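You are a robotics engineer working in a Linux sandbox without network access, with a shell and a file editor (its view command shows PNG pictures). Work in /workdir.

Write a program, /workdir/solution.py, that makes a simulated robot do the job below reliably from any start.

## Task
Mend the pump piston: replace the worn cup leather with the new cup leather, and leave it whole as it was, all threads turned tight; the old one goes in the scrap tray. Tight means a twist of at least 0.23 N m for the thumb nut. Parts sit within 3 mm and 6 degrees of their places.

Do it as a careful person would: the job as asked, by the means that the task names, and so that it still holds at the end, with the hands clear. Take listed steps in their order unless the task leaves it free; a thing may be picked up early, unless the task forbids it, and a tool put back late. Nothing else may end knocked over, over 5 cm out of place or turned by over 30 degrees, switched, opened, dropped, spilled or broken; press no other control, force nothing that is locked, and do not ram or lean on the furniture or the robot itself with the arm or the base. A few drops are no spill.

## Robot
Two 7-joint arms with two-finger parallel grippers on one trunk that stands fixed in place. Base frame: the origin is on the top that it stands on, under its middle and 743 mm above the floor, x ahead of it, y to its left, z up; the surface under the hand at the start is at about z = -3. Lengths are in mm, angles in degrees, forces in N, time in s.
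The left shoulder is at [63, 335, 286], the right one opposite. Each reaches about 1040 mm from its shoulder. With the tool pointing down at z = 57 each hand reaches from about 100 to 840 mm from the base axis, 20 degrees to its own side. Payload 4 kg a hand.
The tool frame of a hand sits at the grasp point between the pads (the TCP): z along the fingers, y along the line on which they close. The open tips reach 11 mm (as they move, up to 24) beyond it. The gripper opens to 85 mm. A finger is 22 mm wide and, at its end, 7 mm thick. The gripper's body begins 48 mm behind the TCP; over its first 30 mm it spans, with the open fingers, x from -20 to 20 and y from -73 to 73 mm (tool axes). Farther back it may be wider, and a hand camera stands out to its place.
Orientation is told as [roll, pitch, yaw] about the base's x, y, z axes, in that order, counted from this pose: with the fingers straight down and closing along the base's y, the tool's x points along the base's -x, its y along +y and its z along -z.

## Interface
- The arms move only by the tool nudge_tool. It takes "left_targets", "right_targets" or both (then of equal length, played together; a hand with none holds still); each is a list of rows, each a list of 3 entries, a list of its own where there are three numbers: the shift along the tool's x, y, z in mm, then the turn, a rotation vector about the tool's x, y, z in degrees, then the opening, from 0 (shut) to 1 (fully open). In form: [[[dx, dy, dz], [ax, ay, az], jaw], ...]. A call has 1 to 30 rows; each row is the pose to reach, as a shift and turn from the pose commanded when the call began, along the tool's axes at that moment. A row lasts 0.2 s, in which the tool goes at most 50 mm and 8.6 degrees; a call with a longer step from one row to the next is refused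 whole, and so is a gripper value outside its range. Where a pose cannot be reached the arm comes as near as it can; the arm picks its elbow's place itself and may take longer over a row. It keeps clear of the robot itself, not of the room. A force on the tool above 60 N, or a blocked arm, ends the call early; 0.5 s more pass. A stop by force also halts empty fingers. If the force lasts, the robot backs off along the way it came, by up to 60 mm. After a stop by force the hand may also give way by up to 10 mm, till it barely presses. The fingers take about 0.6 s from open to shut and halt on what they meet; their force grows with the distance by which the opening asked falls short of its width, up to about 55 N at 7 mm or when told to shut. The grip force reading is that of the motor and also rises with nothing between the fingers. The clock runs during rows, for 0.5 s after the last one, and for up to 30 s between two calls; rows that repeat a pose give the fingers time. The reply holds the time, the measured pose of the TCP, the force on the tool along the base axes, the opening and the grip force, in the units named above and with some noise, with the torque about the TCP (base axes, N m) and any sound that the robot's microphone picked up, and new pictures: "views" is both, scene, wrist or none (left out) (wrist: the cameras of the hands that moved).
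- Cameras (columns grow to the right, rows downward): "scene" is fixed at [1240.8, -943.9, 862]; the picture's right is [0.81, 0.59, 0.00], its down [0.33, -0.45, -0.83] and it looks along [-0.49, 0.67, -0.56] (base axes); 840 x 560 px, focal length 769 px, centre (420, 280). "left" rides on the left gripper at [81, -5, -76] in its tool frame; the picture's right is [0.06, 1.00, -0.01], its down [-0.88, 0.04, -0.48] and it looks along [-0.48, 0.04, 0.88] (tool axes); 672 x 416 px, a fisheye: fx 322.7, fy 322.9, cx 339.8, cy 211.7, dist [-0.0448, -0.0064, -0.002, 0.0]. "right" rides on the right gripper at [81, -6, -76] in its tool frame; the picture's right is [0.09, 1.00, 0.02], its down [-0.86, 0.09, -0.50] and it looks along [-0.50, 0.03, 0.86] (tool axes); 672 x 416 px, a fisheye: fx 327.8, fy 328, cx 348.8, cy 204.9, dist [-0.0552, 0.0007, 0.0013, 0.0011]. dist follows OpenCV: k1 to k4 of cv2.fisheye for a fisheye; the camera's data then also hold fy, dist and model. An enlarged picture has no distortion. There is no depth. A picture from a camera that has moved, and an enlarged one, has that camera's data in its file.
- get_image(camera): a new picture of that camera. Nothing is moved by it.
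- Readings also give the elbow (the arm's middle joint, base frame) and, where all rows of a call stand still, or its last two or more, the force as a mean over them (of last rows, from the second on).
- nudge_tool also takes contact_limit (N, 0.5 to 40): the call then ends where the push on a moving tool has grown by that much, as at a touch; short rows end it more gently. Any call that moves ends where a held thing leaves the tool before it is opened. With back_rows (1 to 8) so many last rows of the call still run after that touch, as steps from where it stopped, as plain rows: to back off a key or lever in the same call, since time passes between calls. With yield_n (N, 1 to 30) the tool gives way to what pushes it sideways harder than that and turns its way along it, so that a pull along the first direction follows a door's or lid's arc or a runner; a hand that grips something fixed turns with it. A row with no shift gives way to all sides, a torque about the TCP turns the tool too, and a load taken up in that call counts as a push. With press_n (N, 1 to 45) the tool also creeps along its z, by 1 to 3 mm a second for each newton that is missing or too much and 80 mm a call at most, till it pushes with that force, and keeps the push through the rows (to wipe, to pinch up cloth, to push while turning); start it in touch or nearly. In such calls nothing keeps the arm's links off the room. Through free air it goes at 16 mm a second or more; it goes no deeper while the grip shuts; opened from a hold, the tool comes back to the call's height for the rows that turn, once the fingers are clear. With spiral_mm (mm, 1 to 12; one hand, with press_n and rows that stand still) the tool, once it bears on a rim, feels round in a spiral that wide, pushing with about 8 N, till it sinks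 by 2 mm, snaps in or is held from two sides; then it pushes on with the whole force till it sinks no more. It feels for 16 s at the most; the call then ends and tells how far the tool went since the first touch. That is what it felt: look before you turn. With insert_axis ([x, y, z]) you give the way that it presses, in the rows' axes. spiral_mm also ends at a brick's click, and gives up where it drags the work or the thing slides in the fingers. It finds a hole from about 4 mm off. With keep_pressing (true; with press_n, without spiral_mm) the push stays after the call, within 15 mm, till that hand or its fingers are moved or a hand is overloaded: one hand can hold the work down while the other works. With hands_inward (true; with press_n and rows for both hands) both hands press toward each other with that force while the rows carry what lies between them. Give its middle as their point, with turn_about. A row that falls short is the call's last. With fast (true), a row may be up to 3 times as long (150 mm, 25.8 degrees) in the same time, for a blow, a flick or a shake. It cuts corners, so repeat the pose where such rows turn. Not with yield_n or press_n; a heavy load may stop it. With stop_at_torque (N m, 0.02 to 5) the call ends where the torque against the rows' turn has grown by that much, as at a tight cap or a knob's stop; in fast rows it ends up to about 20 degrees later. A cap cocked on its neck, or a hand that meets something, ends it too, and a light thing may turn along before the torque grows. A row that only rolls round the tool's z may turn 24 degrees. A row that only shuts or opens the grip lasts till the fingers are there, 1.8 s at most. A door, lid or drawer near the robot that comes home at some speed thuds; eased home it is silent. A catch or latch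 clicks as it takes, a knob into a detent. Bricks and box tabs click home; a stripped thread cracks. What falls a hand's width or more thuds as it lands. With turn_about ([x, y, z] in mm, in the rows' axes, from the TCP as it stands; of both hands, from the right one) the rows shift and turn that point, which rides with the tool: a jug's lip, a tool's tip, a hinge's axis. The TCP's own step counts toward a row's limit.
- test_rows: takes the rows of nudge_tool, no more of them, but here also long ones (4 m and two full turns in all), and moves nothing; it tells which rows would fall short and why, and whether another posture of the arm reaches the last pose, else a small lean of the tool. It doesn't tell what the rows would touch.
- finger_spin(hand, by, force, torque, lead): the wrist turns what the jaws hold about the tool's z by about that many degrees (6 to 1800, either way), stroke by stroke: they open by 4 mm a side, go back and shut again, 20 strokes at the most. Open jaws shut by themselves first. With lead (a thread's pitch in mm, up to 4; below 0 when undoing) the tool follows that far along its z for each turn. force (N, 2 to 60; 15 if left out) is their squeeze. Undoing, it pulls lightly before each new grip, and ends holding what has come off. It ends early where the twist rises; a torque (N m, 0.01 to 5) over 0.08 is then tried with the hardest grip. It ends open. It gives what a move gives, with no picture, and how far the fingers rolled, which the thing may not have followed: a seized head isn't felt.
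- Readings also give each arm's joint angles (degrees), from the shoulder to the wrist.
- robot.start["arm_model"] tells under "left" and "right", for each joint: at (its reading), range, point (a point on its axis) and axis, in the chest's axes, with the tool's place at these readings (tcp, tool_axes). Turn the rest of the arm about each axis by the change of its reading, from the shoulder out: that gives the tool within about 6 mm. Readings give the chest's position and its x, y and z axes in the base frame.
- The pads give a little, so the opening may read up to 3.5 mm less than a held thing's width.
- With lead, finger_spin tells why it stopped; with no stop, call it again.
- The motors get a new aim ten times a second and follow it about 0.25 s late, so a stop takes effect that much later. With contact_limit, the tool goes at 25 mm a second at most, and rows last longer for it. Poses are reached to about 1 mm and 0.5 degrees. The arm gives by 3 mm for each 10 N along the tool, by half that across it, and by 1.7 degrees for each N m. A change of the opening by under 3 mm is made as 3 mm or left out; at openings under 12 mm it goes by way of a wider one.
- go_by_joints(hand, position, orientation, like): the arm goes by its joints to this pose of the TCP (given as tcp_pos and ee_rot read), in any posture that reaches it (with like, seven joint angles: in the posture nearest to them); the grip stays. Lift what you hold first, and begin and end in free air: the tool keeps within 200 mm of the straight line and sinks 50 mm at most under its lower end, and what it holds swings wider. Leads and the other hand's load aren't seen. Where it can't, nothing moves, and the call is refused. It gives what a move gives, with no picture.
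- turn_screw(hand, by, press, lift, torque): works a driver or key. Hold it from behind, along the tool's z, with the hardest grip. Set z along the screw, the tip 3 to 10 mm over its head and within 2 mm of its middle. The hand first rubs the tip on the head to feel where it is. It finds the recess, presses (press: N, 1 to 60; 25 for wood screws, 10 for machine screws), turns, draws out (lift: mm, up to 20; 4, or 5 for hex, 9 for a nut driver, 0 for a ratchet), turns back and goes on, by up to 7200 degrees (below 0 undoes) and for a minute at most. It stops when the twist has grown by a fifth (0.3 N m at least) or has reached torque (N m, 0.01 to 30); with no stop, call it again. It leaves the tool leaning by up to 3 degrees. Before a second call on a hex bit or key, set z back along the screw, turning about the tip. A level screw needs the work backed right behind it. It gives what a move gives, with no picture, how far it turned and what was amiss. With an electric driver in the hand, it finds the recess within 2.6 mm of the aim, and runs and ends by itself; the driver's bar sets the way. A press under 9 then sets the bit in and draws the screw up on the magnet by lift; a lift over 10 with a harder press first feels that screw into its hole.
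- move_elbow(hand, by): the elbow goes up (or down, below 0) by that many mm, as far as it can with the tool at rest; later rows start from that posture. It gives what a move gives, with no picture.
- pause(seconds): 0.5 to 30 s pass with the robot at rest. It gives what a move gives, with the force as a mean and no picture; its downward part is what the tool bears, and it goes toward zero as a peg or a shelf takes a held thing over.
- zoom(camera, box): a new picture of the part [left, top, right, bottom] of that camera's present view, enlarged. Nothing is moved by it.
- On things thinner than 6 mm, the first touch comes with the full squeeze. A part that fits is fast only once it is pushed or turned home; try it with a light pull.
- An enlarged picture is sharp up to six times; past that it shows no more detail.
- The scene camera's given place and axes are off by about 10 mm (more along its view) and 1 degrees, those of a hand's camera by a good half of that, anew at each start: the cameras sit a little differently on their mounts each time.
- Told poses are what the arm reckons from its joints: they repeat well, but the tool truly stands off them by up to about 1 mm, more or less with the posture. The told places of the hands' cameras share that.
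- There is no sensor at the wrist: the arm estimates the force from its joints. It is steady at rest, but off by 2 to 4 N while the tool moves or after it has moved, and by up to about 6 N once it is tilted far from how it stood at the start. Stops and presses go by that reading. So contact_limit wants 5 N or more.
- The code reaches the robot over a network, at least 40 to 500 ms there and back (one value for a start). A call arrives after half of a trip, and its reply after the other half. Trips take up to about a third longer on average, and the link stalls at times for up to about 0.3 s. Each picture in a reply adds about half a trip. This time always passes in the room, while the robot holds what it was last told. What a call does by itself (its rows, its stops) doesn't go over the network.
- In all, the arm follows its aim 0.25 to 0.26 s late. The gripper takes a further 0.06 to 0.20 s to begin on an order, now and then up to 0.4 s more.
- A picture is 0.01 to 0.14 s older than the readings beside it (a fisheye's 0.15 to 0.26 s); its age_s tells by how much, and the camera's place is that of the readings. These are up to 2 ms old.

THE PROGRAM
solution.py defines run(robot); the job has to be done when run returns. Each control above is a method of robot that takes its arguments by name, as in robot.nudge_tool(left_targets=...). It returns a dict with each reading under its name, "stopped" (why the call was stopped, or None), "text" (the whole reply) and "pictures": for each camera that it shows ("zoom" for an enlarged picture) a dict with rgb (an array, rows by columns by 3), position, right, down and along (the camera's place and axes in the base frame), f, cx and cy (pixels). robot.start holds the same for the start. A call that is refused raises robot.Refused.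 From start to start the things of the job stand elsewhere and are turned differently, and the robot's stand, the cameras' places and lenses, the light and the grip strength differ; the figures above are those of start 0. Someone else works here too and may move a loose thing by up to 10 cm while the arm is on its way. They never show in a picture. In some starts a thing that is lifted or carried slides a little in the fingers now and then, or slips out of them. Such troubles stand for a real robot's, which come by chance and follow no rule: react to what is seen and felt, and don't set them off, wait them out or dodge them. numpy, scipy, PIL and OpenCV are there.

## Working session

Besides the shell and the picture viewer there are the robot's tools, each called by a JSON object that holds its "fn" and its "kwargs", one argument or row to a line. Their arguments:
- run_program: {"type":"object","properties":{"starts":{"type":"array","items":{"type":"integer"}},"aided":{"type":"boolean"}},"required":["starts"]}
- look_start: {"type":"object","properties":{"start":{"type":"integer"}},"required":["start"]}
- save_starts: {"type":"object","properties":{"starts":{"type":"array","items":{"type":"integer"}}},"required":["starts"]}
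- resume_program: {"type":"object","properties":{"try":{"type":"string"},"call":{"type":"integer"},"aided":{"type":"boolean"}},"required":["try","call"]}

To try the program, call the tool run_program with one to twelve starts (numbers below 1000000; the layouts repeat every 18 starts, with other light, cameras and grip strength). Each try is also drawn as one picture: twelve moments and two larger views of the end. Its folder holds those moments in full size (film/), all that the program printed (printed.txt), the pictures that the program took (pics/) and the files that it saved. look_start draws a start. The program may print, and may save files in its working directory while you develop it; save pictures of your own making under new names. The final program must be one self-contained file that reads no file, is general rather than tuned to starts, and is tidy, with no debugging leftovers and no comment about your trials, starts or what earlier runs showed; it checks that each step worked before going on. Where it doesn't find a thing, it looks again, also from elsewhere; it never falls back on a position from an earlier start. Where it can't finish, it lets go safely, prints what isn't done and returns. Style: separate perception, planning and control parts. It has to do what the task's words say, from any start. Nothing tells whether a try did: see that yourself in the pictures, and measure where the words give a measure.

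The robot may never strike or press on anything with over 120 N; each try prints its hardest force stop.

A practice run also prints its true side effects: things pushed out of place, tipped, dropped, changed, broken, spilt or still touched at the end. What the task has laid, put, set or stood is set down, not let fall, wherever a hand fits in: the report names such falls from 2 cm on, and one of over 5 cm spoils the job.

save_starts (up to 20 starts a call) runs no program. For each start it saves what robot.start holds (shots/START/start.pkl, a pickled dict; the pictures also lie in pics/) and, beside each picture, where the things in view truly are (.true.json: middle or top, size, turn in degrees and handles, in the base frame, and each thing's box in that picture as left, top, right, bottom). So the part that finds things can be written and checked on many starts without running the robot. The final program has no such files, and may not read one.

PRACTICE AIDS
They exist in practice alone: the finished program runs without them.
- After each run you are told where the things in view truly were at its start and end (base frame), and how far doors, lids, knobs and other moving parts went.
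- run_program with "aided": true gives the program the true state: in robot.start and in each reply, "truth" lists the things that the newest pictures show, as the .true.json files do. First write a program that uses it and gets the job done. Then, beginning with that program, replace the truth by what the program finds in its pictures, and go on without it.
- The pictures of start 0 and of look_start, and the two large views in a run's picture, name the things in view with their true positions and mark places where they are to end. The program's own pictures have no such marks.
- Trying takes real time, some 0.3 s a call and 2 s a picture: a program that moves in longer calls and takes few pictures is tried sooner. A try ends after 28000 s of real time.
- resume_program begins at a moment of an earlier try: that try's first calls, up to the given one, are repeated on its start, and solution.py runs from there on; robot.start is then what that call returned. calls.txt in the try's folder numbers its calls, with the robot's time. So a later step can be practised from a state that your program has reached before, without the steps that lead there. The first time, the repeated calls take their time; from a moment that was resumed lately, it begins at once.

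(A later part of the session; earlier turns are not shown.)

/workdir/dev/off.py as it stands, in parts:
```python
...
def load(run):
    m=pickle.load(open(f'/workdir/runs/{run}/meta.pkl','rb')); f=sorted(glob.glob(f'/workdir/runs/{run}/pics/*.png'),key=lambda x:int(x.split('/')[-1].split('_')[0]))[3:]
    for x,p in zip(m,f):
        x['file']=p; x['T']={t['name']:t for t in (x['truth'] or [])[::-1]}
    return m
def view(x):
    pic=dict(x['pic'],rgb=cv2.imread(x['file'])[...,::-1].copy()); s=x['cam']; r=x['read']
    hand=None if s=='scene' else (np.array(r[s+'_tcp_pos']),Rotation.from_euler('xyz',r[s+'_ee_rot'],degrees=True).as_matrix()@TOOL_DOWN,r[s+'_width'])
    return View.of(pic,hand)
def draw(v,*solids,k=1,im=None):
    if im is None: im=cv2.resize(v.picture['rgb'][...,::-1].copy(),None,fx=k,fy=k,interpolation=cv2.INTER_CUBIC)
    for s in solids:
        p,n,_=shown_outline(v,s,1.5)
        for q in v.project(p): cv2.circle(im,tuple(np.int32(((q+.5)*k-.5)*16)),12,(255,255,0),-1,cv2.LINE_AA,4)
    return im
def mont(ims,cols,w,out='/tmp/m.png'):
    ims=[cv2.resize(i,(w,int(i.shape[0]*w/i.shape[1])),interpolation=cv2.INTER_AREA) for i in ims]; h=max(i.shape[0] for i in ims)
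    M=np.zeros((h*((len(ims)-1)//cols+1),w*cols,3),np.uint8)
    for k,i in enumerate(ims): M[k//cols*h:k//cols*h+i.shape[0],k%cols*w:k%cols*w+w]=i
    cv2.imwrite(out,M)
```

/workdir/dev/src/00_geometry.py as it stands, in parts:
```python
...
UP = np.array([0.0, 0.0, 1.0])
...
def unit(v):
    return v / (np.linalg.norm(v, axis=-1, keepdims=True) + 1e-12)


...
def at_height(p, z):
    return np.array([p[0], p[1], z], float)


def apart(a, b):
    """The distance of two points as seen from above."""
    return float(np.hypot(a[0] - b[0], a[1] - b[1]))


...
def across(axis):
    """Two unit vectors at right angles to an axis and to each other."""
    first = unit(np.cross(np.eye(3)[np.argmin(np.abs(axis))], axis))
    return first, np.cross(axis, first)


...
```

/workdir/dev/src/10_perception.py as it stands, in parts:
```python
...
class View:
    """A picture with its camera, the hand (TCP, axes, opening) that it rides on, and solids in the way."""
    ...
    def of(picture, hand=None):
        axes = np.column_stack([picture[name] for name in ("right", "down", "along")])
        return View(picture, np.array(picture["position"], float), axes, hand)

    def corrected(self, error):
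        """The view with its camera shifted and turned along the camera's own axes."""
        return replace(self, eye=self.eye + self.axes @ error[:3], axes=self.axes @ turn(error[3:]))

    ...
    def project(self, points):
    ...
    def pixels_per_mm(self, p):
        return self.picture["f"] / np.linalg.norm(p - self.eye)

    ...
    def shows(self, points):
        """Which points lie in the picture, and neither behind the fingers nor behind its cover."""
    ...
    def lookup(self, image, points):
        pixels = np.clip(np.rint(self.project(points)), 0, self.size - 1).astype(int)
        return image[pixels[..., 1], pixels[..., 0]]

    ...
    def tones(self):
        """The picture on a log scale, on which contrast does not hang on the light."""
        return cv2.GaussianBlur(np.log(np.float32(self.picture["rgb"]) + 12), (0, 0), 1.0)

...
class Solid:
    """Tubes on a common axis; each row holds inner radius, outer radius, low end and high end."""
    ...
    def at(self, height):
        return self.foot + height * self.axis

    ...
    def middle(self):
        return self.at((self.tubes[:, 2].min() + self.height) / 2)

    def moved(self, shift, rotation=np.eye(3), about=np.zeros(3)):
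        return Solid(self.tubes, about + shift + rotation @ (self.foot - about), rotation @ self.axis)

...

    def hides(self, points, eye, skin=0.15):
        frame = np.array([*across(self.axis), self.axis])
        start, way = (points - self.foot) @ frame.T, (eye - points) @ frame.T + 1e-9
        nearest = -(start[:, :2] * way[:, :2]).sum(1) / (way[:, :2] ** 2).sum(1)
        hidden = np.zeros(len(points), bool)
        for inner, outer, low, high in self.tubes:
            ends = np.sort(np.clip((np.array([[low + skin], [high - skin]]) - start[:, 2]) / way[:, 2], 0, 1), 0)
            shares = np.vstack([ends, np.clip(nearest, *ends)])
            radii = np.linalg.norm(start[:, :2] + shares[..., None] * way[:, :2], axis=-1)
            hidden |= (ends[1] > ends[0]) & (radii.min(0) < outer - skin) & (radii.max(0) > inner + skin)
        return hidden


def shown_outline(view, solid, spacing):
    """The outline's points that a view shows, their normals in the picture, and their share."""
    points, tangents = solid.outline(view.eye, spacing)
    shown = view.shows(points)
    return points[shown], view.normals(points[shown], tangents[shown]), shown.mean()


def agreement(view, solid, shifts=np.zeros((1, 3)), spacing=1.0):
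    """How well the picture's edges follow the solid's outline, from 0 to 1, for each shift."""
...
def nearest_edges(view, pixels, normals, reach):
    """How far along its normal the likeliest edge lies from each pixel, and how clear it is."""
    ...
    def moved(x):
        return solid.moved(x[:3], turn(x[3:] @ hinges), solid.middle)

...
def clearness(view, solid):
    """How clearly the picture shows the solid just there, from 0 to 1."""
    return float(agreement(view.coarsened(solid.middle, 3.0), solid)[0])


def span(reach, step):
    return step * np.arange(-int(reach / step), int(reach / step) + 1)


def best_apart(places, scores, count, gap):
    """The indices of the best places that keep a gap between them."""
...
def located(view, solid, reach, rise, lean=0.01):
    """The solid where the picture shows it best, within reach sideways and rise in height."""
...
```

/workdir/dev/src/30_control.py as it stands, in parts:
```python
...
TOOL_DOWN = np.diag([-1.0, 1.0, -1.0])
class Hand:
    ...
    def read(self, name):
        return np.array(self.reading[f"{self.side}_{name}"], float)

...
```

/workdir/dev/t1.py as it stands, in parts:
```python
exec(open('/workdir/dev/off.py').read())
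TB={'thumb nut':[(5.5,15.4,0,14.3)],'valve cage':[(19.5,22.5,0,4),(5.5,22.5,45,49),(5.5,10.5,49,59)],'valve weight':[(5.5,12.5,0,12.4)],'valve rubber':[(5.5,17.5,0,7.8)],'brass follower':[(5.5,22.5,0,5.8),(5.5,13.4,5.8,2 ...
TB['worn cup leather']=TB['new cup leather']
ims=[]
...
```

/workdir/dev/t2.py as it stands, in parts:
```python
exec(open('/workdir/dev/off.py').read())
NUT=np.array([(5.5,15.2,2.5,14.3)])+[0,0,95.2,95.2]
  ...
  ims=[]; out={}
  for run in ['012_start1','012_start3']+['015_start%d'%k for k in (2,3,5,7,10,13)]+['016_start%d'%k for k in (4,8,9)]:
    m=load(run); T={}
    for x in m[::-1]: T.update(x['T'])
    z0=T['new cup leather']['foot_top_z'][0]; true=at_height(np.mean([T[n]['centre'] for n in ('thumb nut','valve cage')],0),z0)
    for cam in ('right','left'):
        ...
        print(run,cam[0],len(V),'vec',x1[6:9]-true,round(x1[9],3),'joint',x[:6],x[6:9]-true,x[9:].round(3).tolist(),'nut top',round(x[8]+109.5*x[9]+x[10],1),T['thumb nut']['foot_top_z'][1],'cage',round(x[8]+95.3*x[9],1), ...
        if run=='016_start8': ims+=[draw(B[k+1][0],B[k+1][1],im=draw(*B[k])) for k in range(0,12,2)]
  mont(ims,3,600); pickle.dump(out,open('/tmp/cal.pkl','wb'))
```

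View /tmp/m.png

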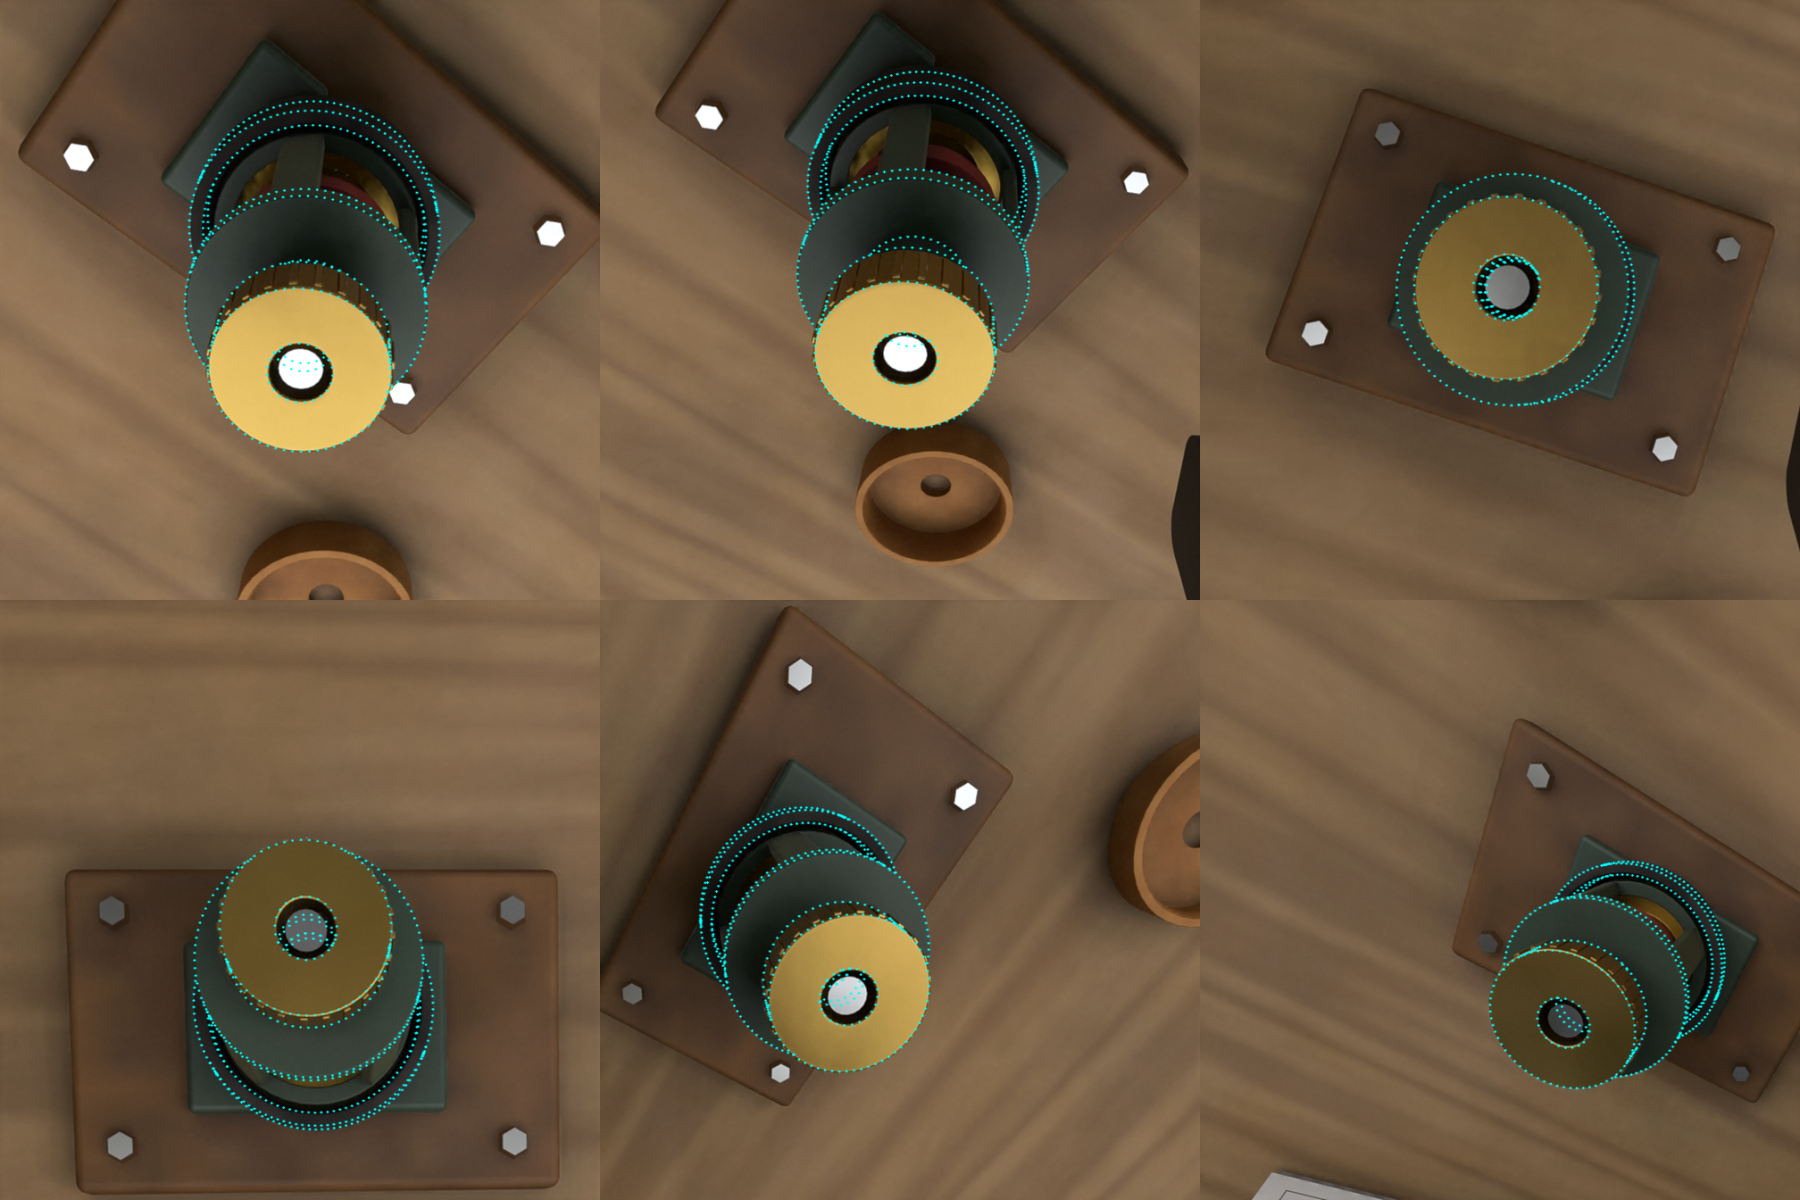

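```bash
cd /workdir && cat > dev/t3.py <<'E'
exec(open('/workdir/dev/off.py').read())
cal=pickle.load(open('/tmp/cal.pkl','rb'))
TB={'thumb nut':[(5.3,15.0,4.5,14.3)],'valve cage':[(19.5,22.5,0,4),(5.5,22.5,45,49),(5.5,10.5,49,59)],'valve weight':[(5.8,12.5,0,12.4)],'valve rubber':[(5.8,17.5,0,7.8)],'brass follower':[(5.5,22.5,0,5.8),(5.5,13.4,5.8,23)],'new cup leather':[(24.7,27.3,14,16.4),(5.5,23.5,0,3.7)]}
TB['worn cup leather']=TB['new cup leather']
# per ring: mean radial miss
acc={}; ims=[]
for run in ['016_start8','016_start4','016_start9']+['015_start%d'%k for k in (2,3,5,7,10,13)]:
  for x in load(run):
    w,_,n=x['tag'].partition(' ')
    if w.startswith('calib') and x['kind']=='zoom': w,n='table','new cup leather'
    if w in('parked','table','over','off') and x['kind']=='zoom' and n in x['T'] and (run,x['cam']) in cal:
        c=cal[run,x['cam']]; S=c[9]; v=view(x).corrected(c[:6]); t=x['T'][n]; s=Solid(np.array(TB[n])*S,at_height(t['centre'],t['foot_top_z'][0]),UP)
        if shown_outline(v,s,2)[2]<0.7: continue
        f=located(v,s,3,4)
        print(run[4:],x['tag'],(f.foot-s.foot).round(1),round(clearness(v,f),2),end=' | ')
        if 'leather' in n: ims.append(cv2.getRectSubPix(draw(v,f),(int(v.pixels_per_mm(f.middle)*80),)*2,tuple(map(float,v.project(f.middle)))))
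        P,N,_=shown_outline(v,f,1.0); g,cl=nearest_edges(v,v.project(P),N,0.6*v.pixels_per_mm(f.middle))
        d=P-f.foot; r=np.hypot(d[:,0],d[:,1]); rad=unit(d*[1,1,0])
        A=np.column_stack([((v.project(P+e*S*.1)-v.project(P))*N).sum(1)*10 for e in (rad,UP)])
        for k in range(len(P)): acc.setdefault((n.replace('worn','new'),round(r[k]/S,1),round(d[k,2]/S,1)),[]).append((*A[k],g[k],cl[k]))
print()
for k,a in sorted(acc.items()):
    a=np.array(a)
    if len(a)<60: continue
    x=least_squares(lambda x:np.r_[(a[:,:2]@x-a[:,2])*a[:,3]**.5,x*.3],[0,0],loss='cauchy').x
    print(k[0],float(k[1]),float(k[2]),len(a),'->',np.array(k[1:])+x,round(a[:,3].mean(),2))
mont(ims[:8],4,480)
E
python dev/t3.py
```

```text
start8 calib1 [-0.6  1.3  0.7] 0.69 | start8 off thumb nut [2.5 1.5 1.7] 0.73 | start8 parked thumb nut [2.3 1.8 3.4] 0.77 | start8 off valve cage [-0.1  0.9 -0.2] 0.63 | start8 parked valve cage [0.8 0.9 0.6] 0.74 | start8 off valve weight [ 0.3  0.2 -0.3] 0.62 | start8 parked valve weight [-0.2  0.6 -1. ] 0.85 | start8 off valve rubber [-1.  -0.5 -1.9] 0.77 | start8 parked valve rubber [-0.4  0.4 -2. ] 0.94 | start8 off worn cup leather [ 0.   1.  -0.7] 0.62 | start8 table new cup leather [0.  0.5 0.3] 0.93 | start8 over new cup leather [ 0.3  0.7 -0.7] 0.78 | start8 table brass follower [0.7 1.1 0.2] 0.85 | start8 over brass follower [-0.6  0.4 -1.3] 0.82 | start8 table valve rubber [-0.5  0.3 -2. ] 0.93 | start8 over valve rubber [-2.6 -0.2 -3. ] 0.68 | start8 table valve weight [ 0.2  0.7 -0.7] 0.85 | start8 over valve weight [ 0.   0.2 -0.7] 0.64 | start8 table valve cage [ 0.5  0.9 -0.1] 0.73 | start8 over valve cage [-0.1  0.5 -0.7] 0.65 | start8 table thumb nut [2.1 1.8 2.6] 0.8 | start8 over thumb nut [2.4 1.5 1.9] 0.74 | start4 off thumb nut [2.2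 0.5 2.9] 0.75 | start4 parked thumb nut [1.6 0.5 3. ] 0.78 | start4 off valve cage [ 0.6 -0.1  0.5] 0.58 | start4 parked valve cage [ 0.2  0.6 -0.4] 0.72 | start4 off valve weight [-1.   0.5 -0.3] 0.57 | start4 parked valve weight [-0.3 -0.2 -1.3] 0.83 | start4 off valve rubber [-1.8 -0.3 -1.4] 0.77 | start4 parked valve rubber [-1.4 -0.8 -2. ] 0.94 | start9 calib1 [-1.2  1.7  1.5] 0.67 | start9 calib4 [-1.4  1.3  0.1] 0.76 | start9 off thumb nut [1.6 2.1 2.2] 0.68 | start9 parked thumb nut [1.3 1.3 3.3] 0.82 | start9 off valve cage [-0.7  0.6 -0.8] 0.65 | start9 parked valve cage [-0.6  1.2 -0.1] 0.73 | start9 off valve weight [-0.6  0.9 -0.7] 0.63 | start9 parked valve weight [-1.8  0.9 -1.7] 0.79 | start9 off valve rubber [-1.3  0.3 -1.3] 0.77 | start9 parked valve rubber [-1.2 -0.4 -2. ] 0.96 | start2 calib0 [0.2 0.4 0. ] 0.7 | start2 calib1 [-0.1  0.4  0.1] 0.47 | start2 calib3 [-0.8 -1.3  2.2] 0.91 | start2 calib5 [-0.7 -0.9  0.9] 0.65 | start2 calib6 [-0.5 -1.3  1.4] 0.76 | start2 off thumb nut [1.5 0.7 2.1] 0.71 | start2 parked thumb nut [1.8 0.2 3.1] 0.77 | start3 calib1 [-0.1 -1.4  1.1] 0.61 | start3 off thumb nut [2.  1.2 2.5] 0.71 | start3 parked thumb nut [-0.   0.6 -1.7] 0.86 | start3 off valve cage [-0.4 -0.6 -0.7] 0.67 | start5 calib6 [0.9 1.1 1. ] 0.63 | start5 calib4 [ 1.2  0.9 -1.9] 0.68 | start5 off thumb nut [2.2 1.2 1.4] 0.71 | start5 parked thumb nut [1.9 1.9 1.6] 0.8 | start7 calib1 [-0.7  1.  -0.3] 0.59 | start7 off thumb nut [1.9 1.3 1.5] 0.69 | start7 parked thumb nut [1.2 1.3 2.1] 0.8 | start10 calib0 [ 0.3 -1.2  1.6] 0.71 | start10 calib1 [ 0.1 -1.1  1.3] 0.68 | start10 calib5 [-0.7 -1.6  2.3] 0.69 | start10 off thumb nut [1.8 0.3 3.5] 0.68 | start10 parked thumb nut [2.  0.1 4.8] 0.8 | start13 calib1 [ 0.1 -0.8  0.8] 0.67 | start13 off thumb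 nut [ 1.5 -2.1  2.2] 0.78 | start13 parked thumb nut [ 1.4 -0.7  1.1] 0.85 | 
brass follower 5.5 23.0 70 -> [ 5.38 23.01] 0.95
brass follower 13.4 5.8 86 -> [13.54  5.92] 0.92
brass follower 13.4 23.0 164 -> [13.44 22.96] 0.94
brass follower 22.5 0.0 130 -> [22.46  0.53] 0.79
brass follower 22.5 5.8 182 -> [22.51  5.81] 0.93
new cup leather 5.5 0.0 347 -> [5.42 0.87] 0.76
new cup leather 5.5 3.7 665 -> [5.42 3.87] 0.92
new cup leather 23.5 -0.0 979 -> [23.47 -0.04] 0.31
new cup leather 23.5 3.7 2449 -> [23.54  4.14] 0.62
new cup leather 24.7 14.0 1718 -> [24.98 13.6 ] 0.57
new cup leather 24.7 16.4 2788 -> [24.71 16.36] 0.89
new cup leather 27.3 14.0 1331 -> [27.18 14.26] 0.45
new cup leather 27.3 16.4 2940 -> [27.28 16.37] 0.86
thumb nut 5.3 4.5 193 -> [5.21 4.39] 0.84
thumb nut 5.3 14.3 676 -> [ 5.17 14.3 ] 0.93
thumb nut 15.0 4.5 914 -> [14.99  4.32] 0.92
thumb nut 15.0 14.3 1876 -> [14.99 14.34] 0.94
valve cage 5.5 49.0 180 -> [ 5.63 48.73] 0.71
valve cage 5.5 59.0 315 -> [ 5.44 58.84] 0.91
valve cage 10.5 49.0 306 -> [10.58 49.26] 0.79
valve cage 10.5 59.0 577 -> [10.54 58.78] 0.79
valve cage 19.5 0.0 215 -> [19.29 -0.71] 0.55
valve cage 19.5 4.0 655 -> [19.35  3.77] 0.39
valve cage 22.5 0.0 587 -> [22.53  0.31] 0.9
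valve cage 22.5 4.0 787 -> [22.53  5.52] 0.74
valve cage 22.5 45.0 576 -> [22.56 44.88] 0.79
valve cage 22.5 49.0 1054 -> [22.49 49.1 ] 0.9
valve rubber 5.8 0.0 109 -> [5.65 1.23] 0.68
valve rubber 5.8 7.8 294 -> [5.69 6.87] 0.7
valve rubber 17.5 -0.0 416 -> [17.52  0.25] 0.94
valve rubber 17.5 7.8 828 -> [17.53  7.75] 0.93
valve weight 5.8 0.0 68 -> [5.89 0.61] 0.76
valve weight 5.8 12.4 294 -> [ 5.64 11.74] 0.77
valve weight 12.5 -0.0 316 -> [12.5   0.04] 0.79
valve weight 12.5 12.4 611 -> [12.51 12.39] 0.93
```

View /tmp/m.png

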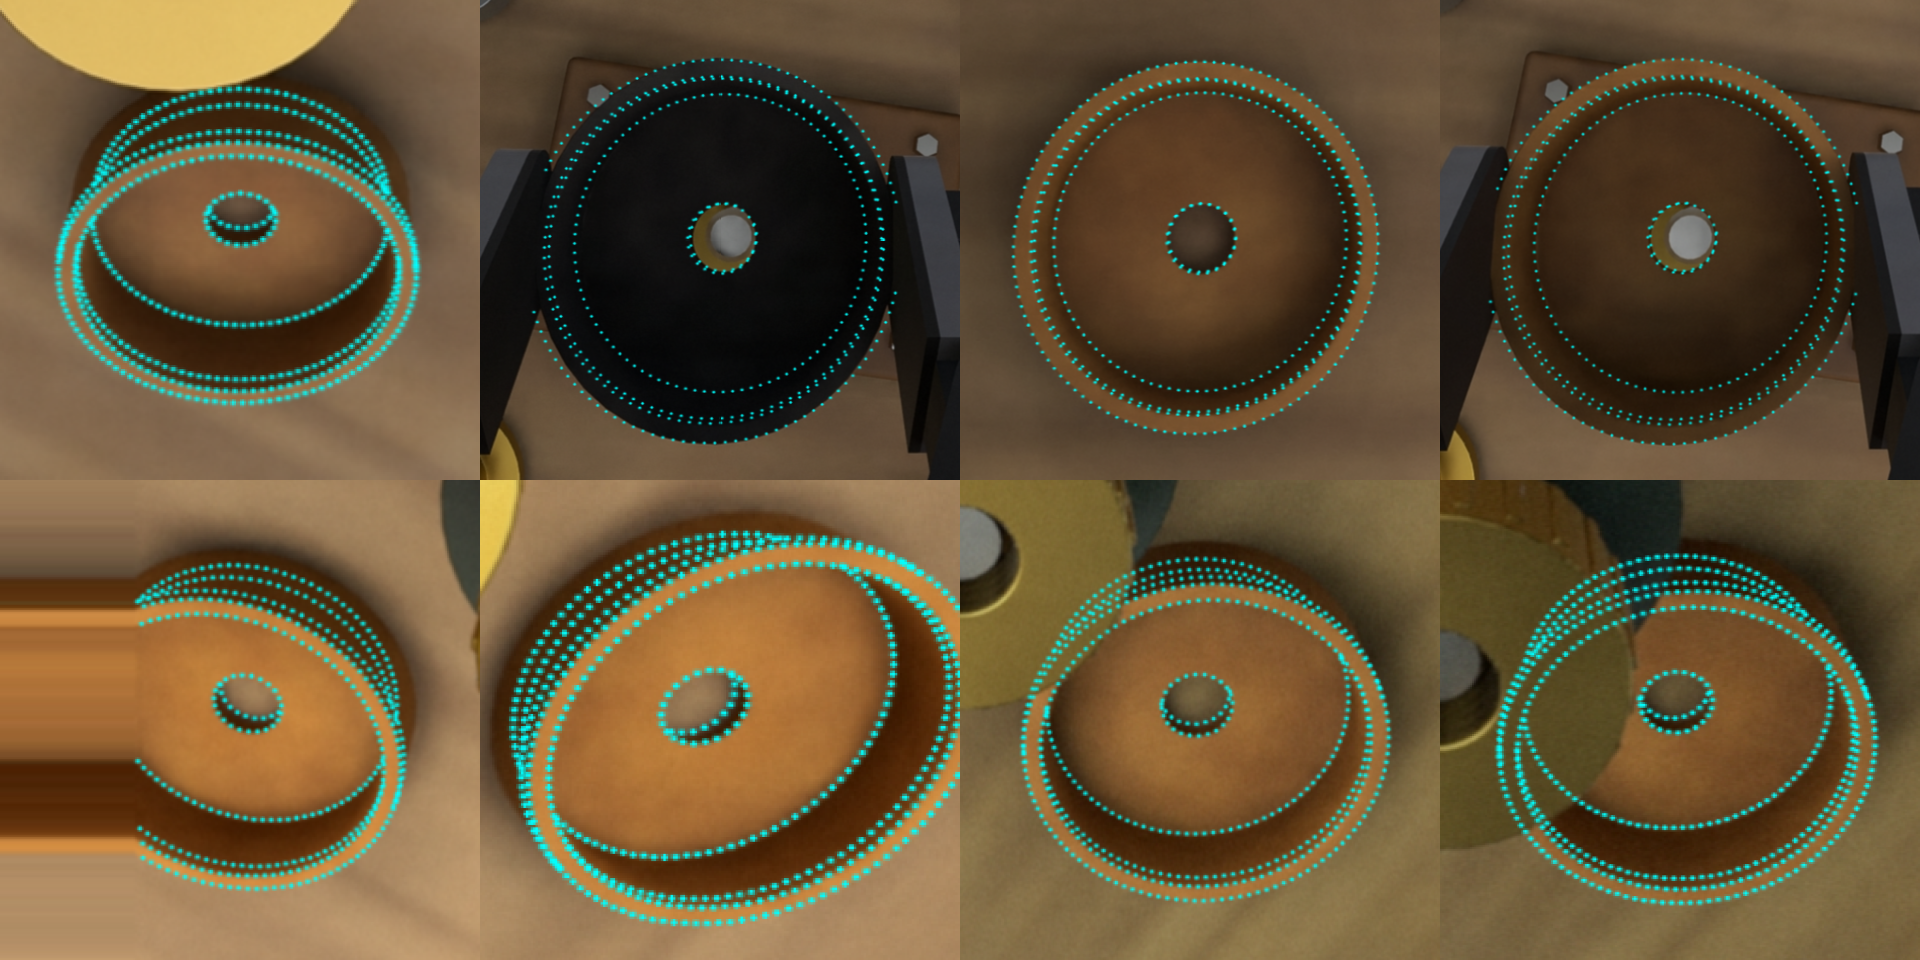

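```bash
cd /workdir && python - <<'E'
p='/workdir/dev/src/10_perception.py'; s=open(p).read()
s=s.replace('''    def hides(self, points, eye''','''    def surface(self, eye):
        """Points in the middle of the faces that can be seen from a place."""
        first, second = across(self.axis)
        points = []
        for inner, outer, low, high in self.tubes:
            mean = (inner + outer) / 2
            for radius, height, width in ((mean, low, outer - inner), (mean, high, outer - inner),
                                          (outer, (low + high) / 2, high - low)):
                angles = np.linspace(0, 2 * np.pi, int(radius * width / 5), endpoint=False)[:, None]
                points.append(self.at(height) + radius * (np.cos(angles) * first + np.sin(angles) * second))
        points = np.vstack(points)
        return points[~self.hides(points, eye)]

    def hides(self, points, eye''')
s+='''def hue(tones):
    """Red and blue against green, of tones on the log scale."""
    return tones[..., [0, 2]] - tones[..., [1]]


def hue_of(view, solid):
    points = solid.surface(view.eye)
    points = points[view.shows(points)]
    return np.median(hue(view.lookup(view.tones, points)), axis=0) if len(points) else np.full(2, np.inf)


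def scanned(view, solid, reach, tile=60.0):
    """Level shifts of the solid, up to reach, and how well the picture agrees with each."""
    shifts, scores = [np.zeros((1, 3))], [np.zeros(1)]
    for corner in itertools.product(span(reach + tile / 2, tile), span(reach + tile / 2, tile), [0]):
        there = solid.moved(np.array(corner))
        grain = view.pixels_per_mm(there.middle)
        if view.shows(there.middle[None])[0] and grain * there.radius > 8:
            steps = span(tile / 2, 1.2 / grain)
            within = np.array(list(itertools.product(steps, steps, [0])))
            shifts.append(corner + within)
            scores.append(agreement(view, there, within, 3.0))
    return np.vstack(shifts), np.concatenate(scores)


'''
open(p,'w').write(s)
E
cat >> dev/off.py <<'E'
import json
def shot(n):
    st=pickle.load(open(f'/workdir/shots/{n}/start.pkl','rb')); T={}
    for f in glob.glob(f'/workdir/shots/{n}/**/*.true.json',recursive=True):
        j=json.load(open(f))
        for t in (j if isinstance(j,list) else j['things']): T.setdefault(t['name'],{}).update(t)
    V={c:View.of(p,None if c=='scene' else (np.array(st[c+'_tcp_pos']),Rotation.from_euler('xyz',st[c+'_ee_rot'],degrees=True).as_matrix()@TOOL_DOWN,85.)) for c,p in st['pictures'].items()}
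    return st,V,T
SHOTS=list(range(20))+[31,49,67,85]
E
cat > dev/t4.py <<'E'
exec(open('/workdir/dev/off.py').read())
NUT=np.array([(5.3,15.3,4.4,14.3)])+[0,0,96,96]
CAGE=np.array([(5.5,22.5,45,49)])+[0,0,36.3,36.3]
WORN=np.array([(24.7,27.3,0,16.4)])+[0,0,26.8,26.8]
ALL=np.vstack([NUT,CAGE,WORN]); LE=np.array([(24.7,27.3,0,16.4),(5.4,23.6,0,3.9)])
for n in SHOTS:
    st,V,T=shot(n); S=T['new cup leather']['size'][0]/55; z0=T['new cup leather']['foot_top_z'][0]; true=at_height(T['thumb nut']['centre'],z0)
    for c in ('scene',):
        v=V[c]; t0=time.time()
        s=Solid(ALL*1.03,np.array([450,0,-4.]),UP); sh,sc=scanned(v,s,500)
        out=[]
        for k in best_apart(sh,sc,4,30):
            f=s.moved(sh[k]); h=[hue_of(v,Solid(t*1.03,f.foot,UP)) for t in (NUT,CAGE)]
            out.append('%3d %.2f %s'%(apart(f.foot,true),sc[k],np.r_[h[0],h[1]].round(2) if apart(f.foot,true)<70 else ''))
        s=Solid(LE*S,true,UP); sh,sc=scanned(v,s,330); o2=[]
        for k in best_apart(sh,sc,3,30):
            f=s.moved(sh[k]); d=apart(f.foot,T['new cup leather']['centre']); o2.append('%3d %.2f %s'%(d,sc[k],hue_of(v,f) if d<70 else ''))
        print(n,round(S,2),round(v.pixels_per_mm(true),2),'|'.join(out),' L:','|'.join(o2),round(time.time()-t0,1))
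E
python dev/t4.py
```

```text
0 1.0 0.57  16 0.32 [ 0.22 -0.39  0.02 -0.25]|479 0.31 |116 0.30 |202 0.28   L:  25 0.62 [ 0.44 -0.45]|439 0.52 | 96 0.36  5.5
1 1.04 0.67  10 0.59 [ 0.23 -0.65 -0.07 -0.17]|103 0.40 | 26 0.29 [-0.08 -0.16  0.07 -0.19]|236 0.29   L:  11 0.73 [ 0.38 -0.47]|158 0.40 |123 0.38  6.5
2 1.05 0.58   7 0.60 [ 0.14 -0.62 -0.09 -0.21]| 82 0.35 |483 0.35 | 67 0.30 [-0.03 -0.14 -0.08 -0.18]  L:   9 0.75 [ 0.34 -0.6 ]| 96 0.42 |170 0.41  4.6
3 1.09 0.59   9 0.42 [ 0.36 -0.73 -0.   -0.25]|173 0.40 | 64 0.31 [ 0.07 -0.23  0.31 -0.25]|645 0.28   L:  11 0.74 [ 0.49 -0.4 ]|493 0.39 |174 0.36  5.9
4 1.0 0.57  34 0.41 [ 0.37 -0.65 -0.05 -0.22]|460 0.35 |187 0.34 |332 0.29   L:  26 0.79 [ 0.5 -0.8]|395 0.51 |141 0.36  6.1
5 0.98 0.72  10 0.35 [ 0.19 -0.46 -0.09 -0.24]|137 0.31 |333 0.27 | 63 0.27 [-0.03 -0.24  0.14 -0.25]  L:   5 0.76 [ 0.41 -0.52]|182 0.39 |210 0.33  7.8
6 1.09 0.81  18 0.48 [ 0.32 -0.83  0.02 -0.3 ]| 80 0.32 | 81 0.29 | 44 0.28 [ 0.01 -0.31  0.23 -0.36]  L:  20 0.56 [ 0.3  -0.63]| 94 0.40 | 48 0.34 [ 0.17 -0.37] 7.0
7 1.11 0.71 196 0.39 | 39 0.31 [ 0.24 -0.69 -0.11 -0.23]|109 0.28 |157 0.26   L:  19 0.77 [ 0.38 -0.62]|338 0.35 |386 0.31  6.9
8 1.04 0.69  17 0.49 [ 0.24 -0.55 -0.09 -0.25]|144 0.39 |498 0.32 |528 0.30   L:  16 0.75 [ 0.4  -0.56]|238 0.42 |372 0.37  6.6
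9 1.02 0.67  21 0.66 [ 0.26 -0.83  0.04 -0.26]|523 0.43 |103 0.36 |508 0.31   L:  19 0.78 [ 0.42 -0.66]|176 0.44 |389 0.41  5.6
10 0.96 0.6  25 0.44 [ 0.36 -0.63  0.1  -0.3 ]| 85 0.38 |471 0.34 |474 0.31   L:  30 0.76 [ 0.49 -0.69]|261 0.48 |146 0.38  5.6
11 0.96 0.68  15 0.46 [ 0.24 -0.52 -0.04 -0.18]|518 0.43 |532 0.36 |400 0.29   L:  11 0.67 [ 0.36 -0.3 ]|423 0.42 | 95 0.37  6.6
12 1.04 0.64  27 0.58 [ 0.26 -0.69 -0.03 -0.29]|157 0.41 | 39 0.32 [-0.04 -0.24  0.04 -0.23]|479 0.30   L:  29 0.77 [ 0.43 -0.45]|171 0.42 |121 0.42  6.5
13 0.98 0.47   9 0.63 [ 0.14 -0.63  0.05 -0.29]|183 0.30 | 21 0.27 [ 0.01 -0.23 -0.   -0.15]|128 0.27   L:   7 0.69 [ 0.3  -0.41]|132 0.38 |493 0.36  3.3
14 1.09 0.66  39 0.42 [ 0.14 -0.85 -0.14 -0.29]|184 0.34 |542 0.28 | 71 0.27   L:  29 0.72 [ 0.32 -0.79]|213 0.43 |171 0.42  5.8
15 0.98 0.63  25 0.48 [ 0.21 -0.75 -0.02 -0.3 ]|503 0.32 |125 0.30 | 47 0.25 [-0.   -0.28  0.13 -0.27]  L:  26 0.70 [ 0.48 -0.87]|129 0.39 | 79 0.34  5.9
16 1.0 0.54  23 0.44 [ 0.13 -0.48 -0.11 -0.16]|187 0.35 |425 0.31 |159 0.27   L:  24 0.73 [ 0.31 -0.42]|305 0.41 |558 0.36  4.4
17 1.05 0.67   7 0.46 [ 0.27 -0.69 -0.12 -0.31]| 88 0.40 |519 0.33 | 83 0.29   L:   6 0.71 [ 0.39 -0.55]|100 0.50 |200 0.38  5.9
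18 1.0 0.43   4 0.47 [ 0.21 -0.72  0.04 -0.4 ]|149 0.42 |491 0.32 |417 0.30   L:   4 0.75 [ 0.43 -0.62]|141 0.48 |558 0.40  2.9
19 1.04 0.54 137 0.42 | 17 0.41 [ 0.19 -0.61 -0.12 -0.24]|491 0.33 |432 0.30   L:  17 0.76 [ 0.4  -0.57]|605 0.40 |148 0.39  4.6
31 0.98 0.51  43 0.63 [ 0.24 -0.59  0.15 -0.34]|168 0.46 |381 0.32 |169 0.32   L:  42 0.73 [ 0.4 -0.4]|390 0.56 |420 0.53  3.4
49 0.98 0.67  22 0.49 [ 0.19 -0.5  -0.15 -0.26]|148 0.39 |648 0.30 | 73 0.28   L:  27 0.83 [ 0.38 -0.57]|491 0.46 |138 0.46  5.7
67 0.98 0.43   9 0.60 [ 0.24 -0.79  0.16 -0.5 ]|795 0.29 |248 0.28 | 39 0.27 [ 0.07 -0.18  0.11 -0.14]  L:  14 0.61 [ 0.4  -0.45]|353 0.36 |124 0.35  2.5
85 0.98 0.55 150 0.38 | 39 0.36 [ 0.2  -0.63 -0.07 -0.29]|214 0.24 |183 0.23   L:  33 0.73 [ 0.39 -0.63]|488 0.42 |162 0.32  4.1
```

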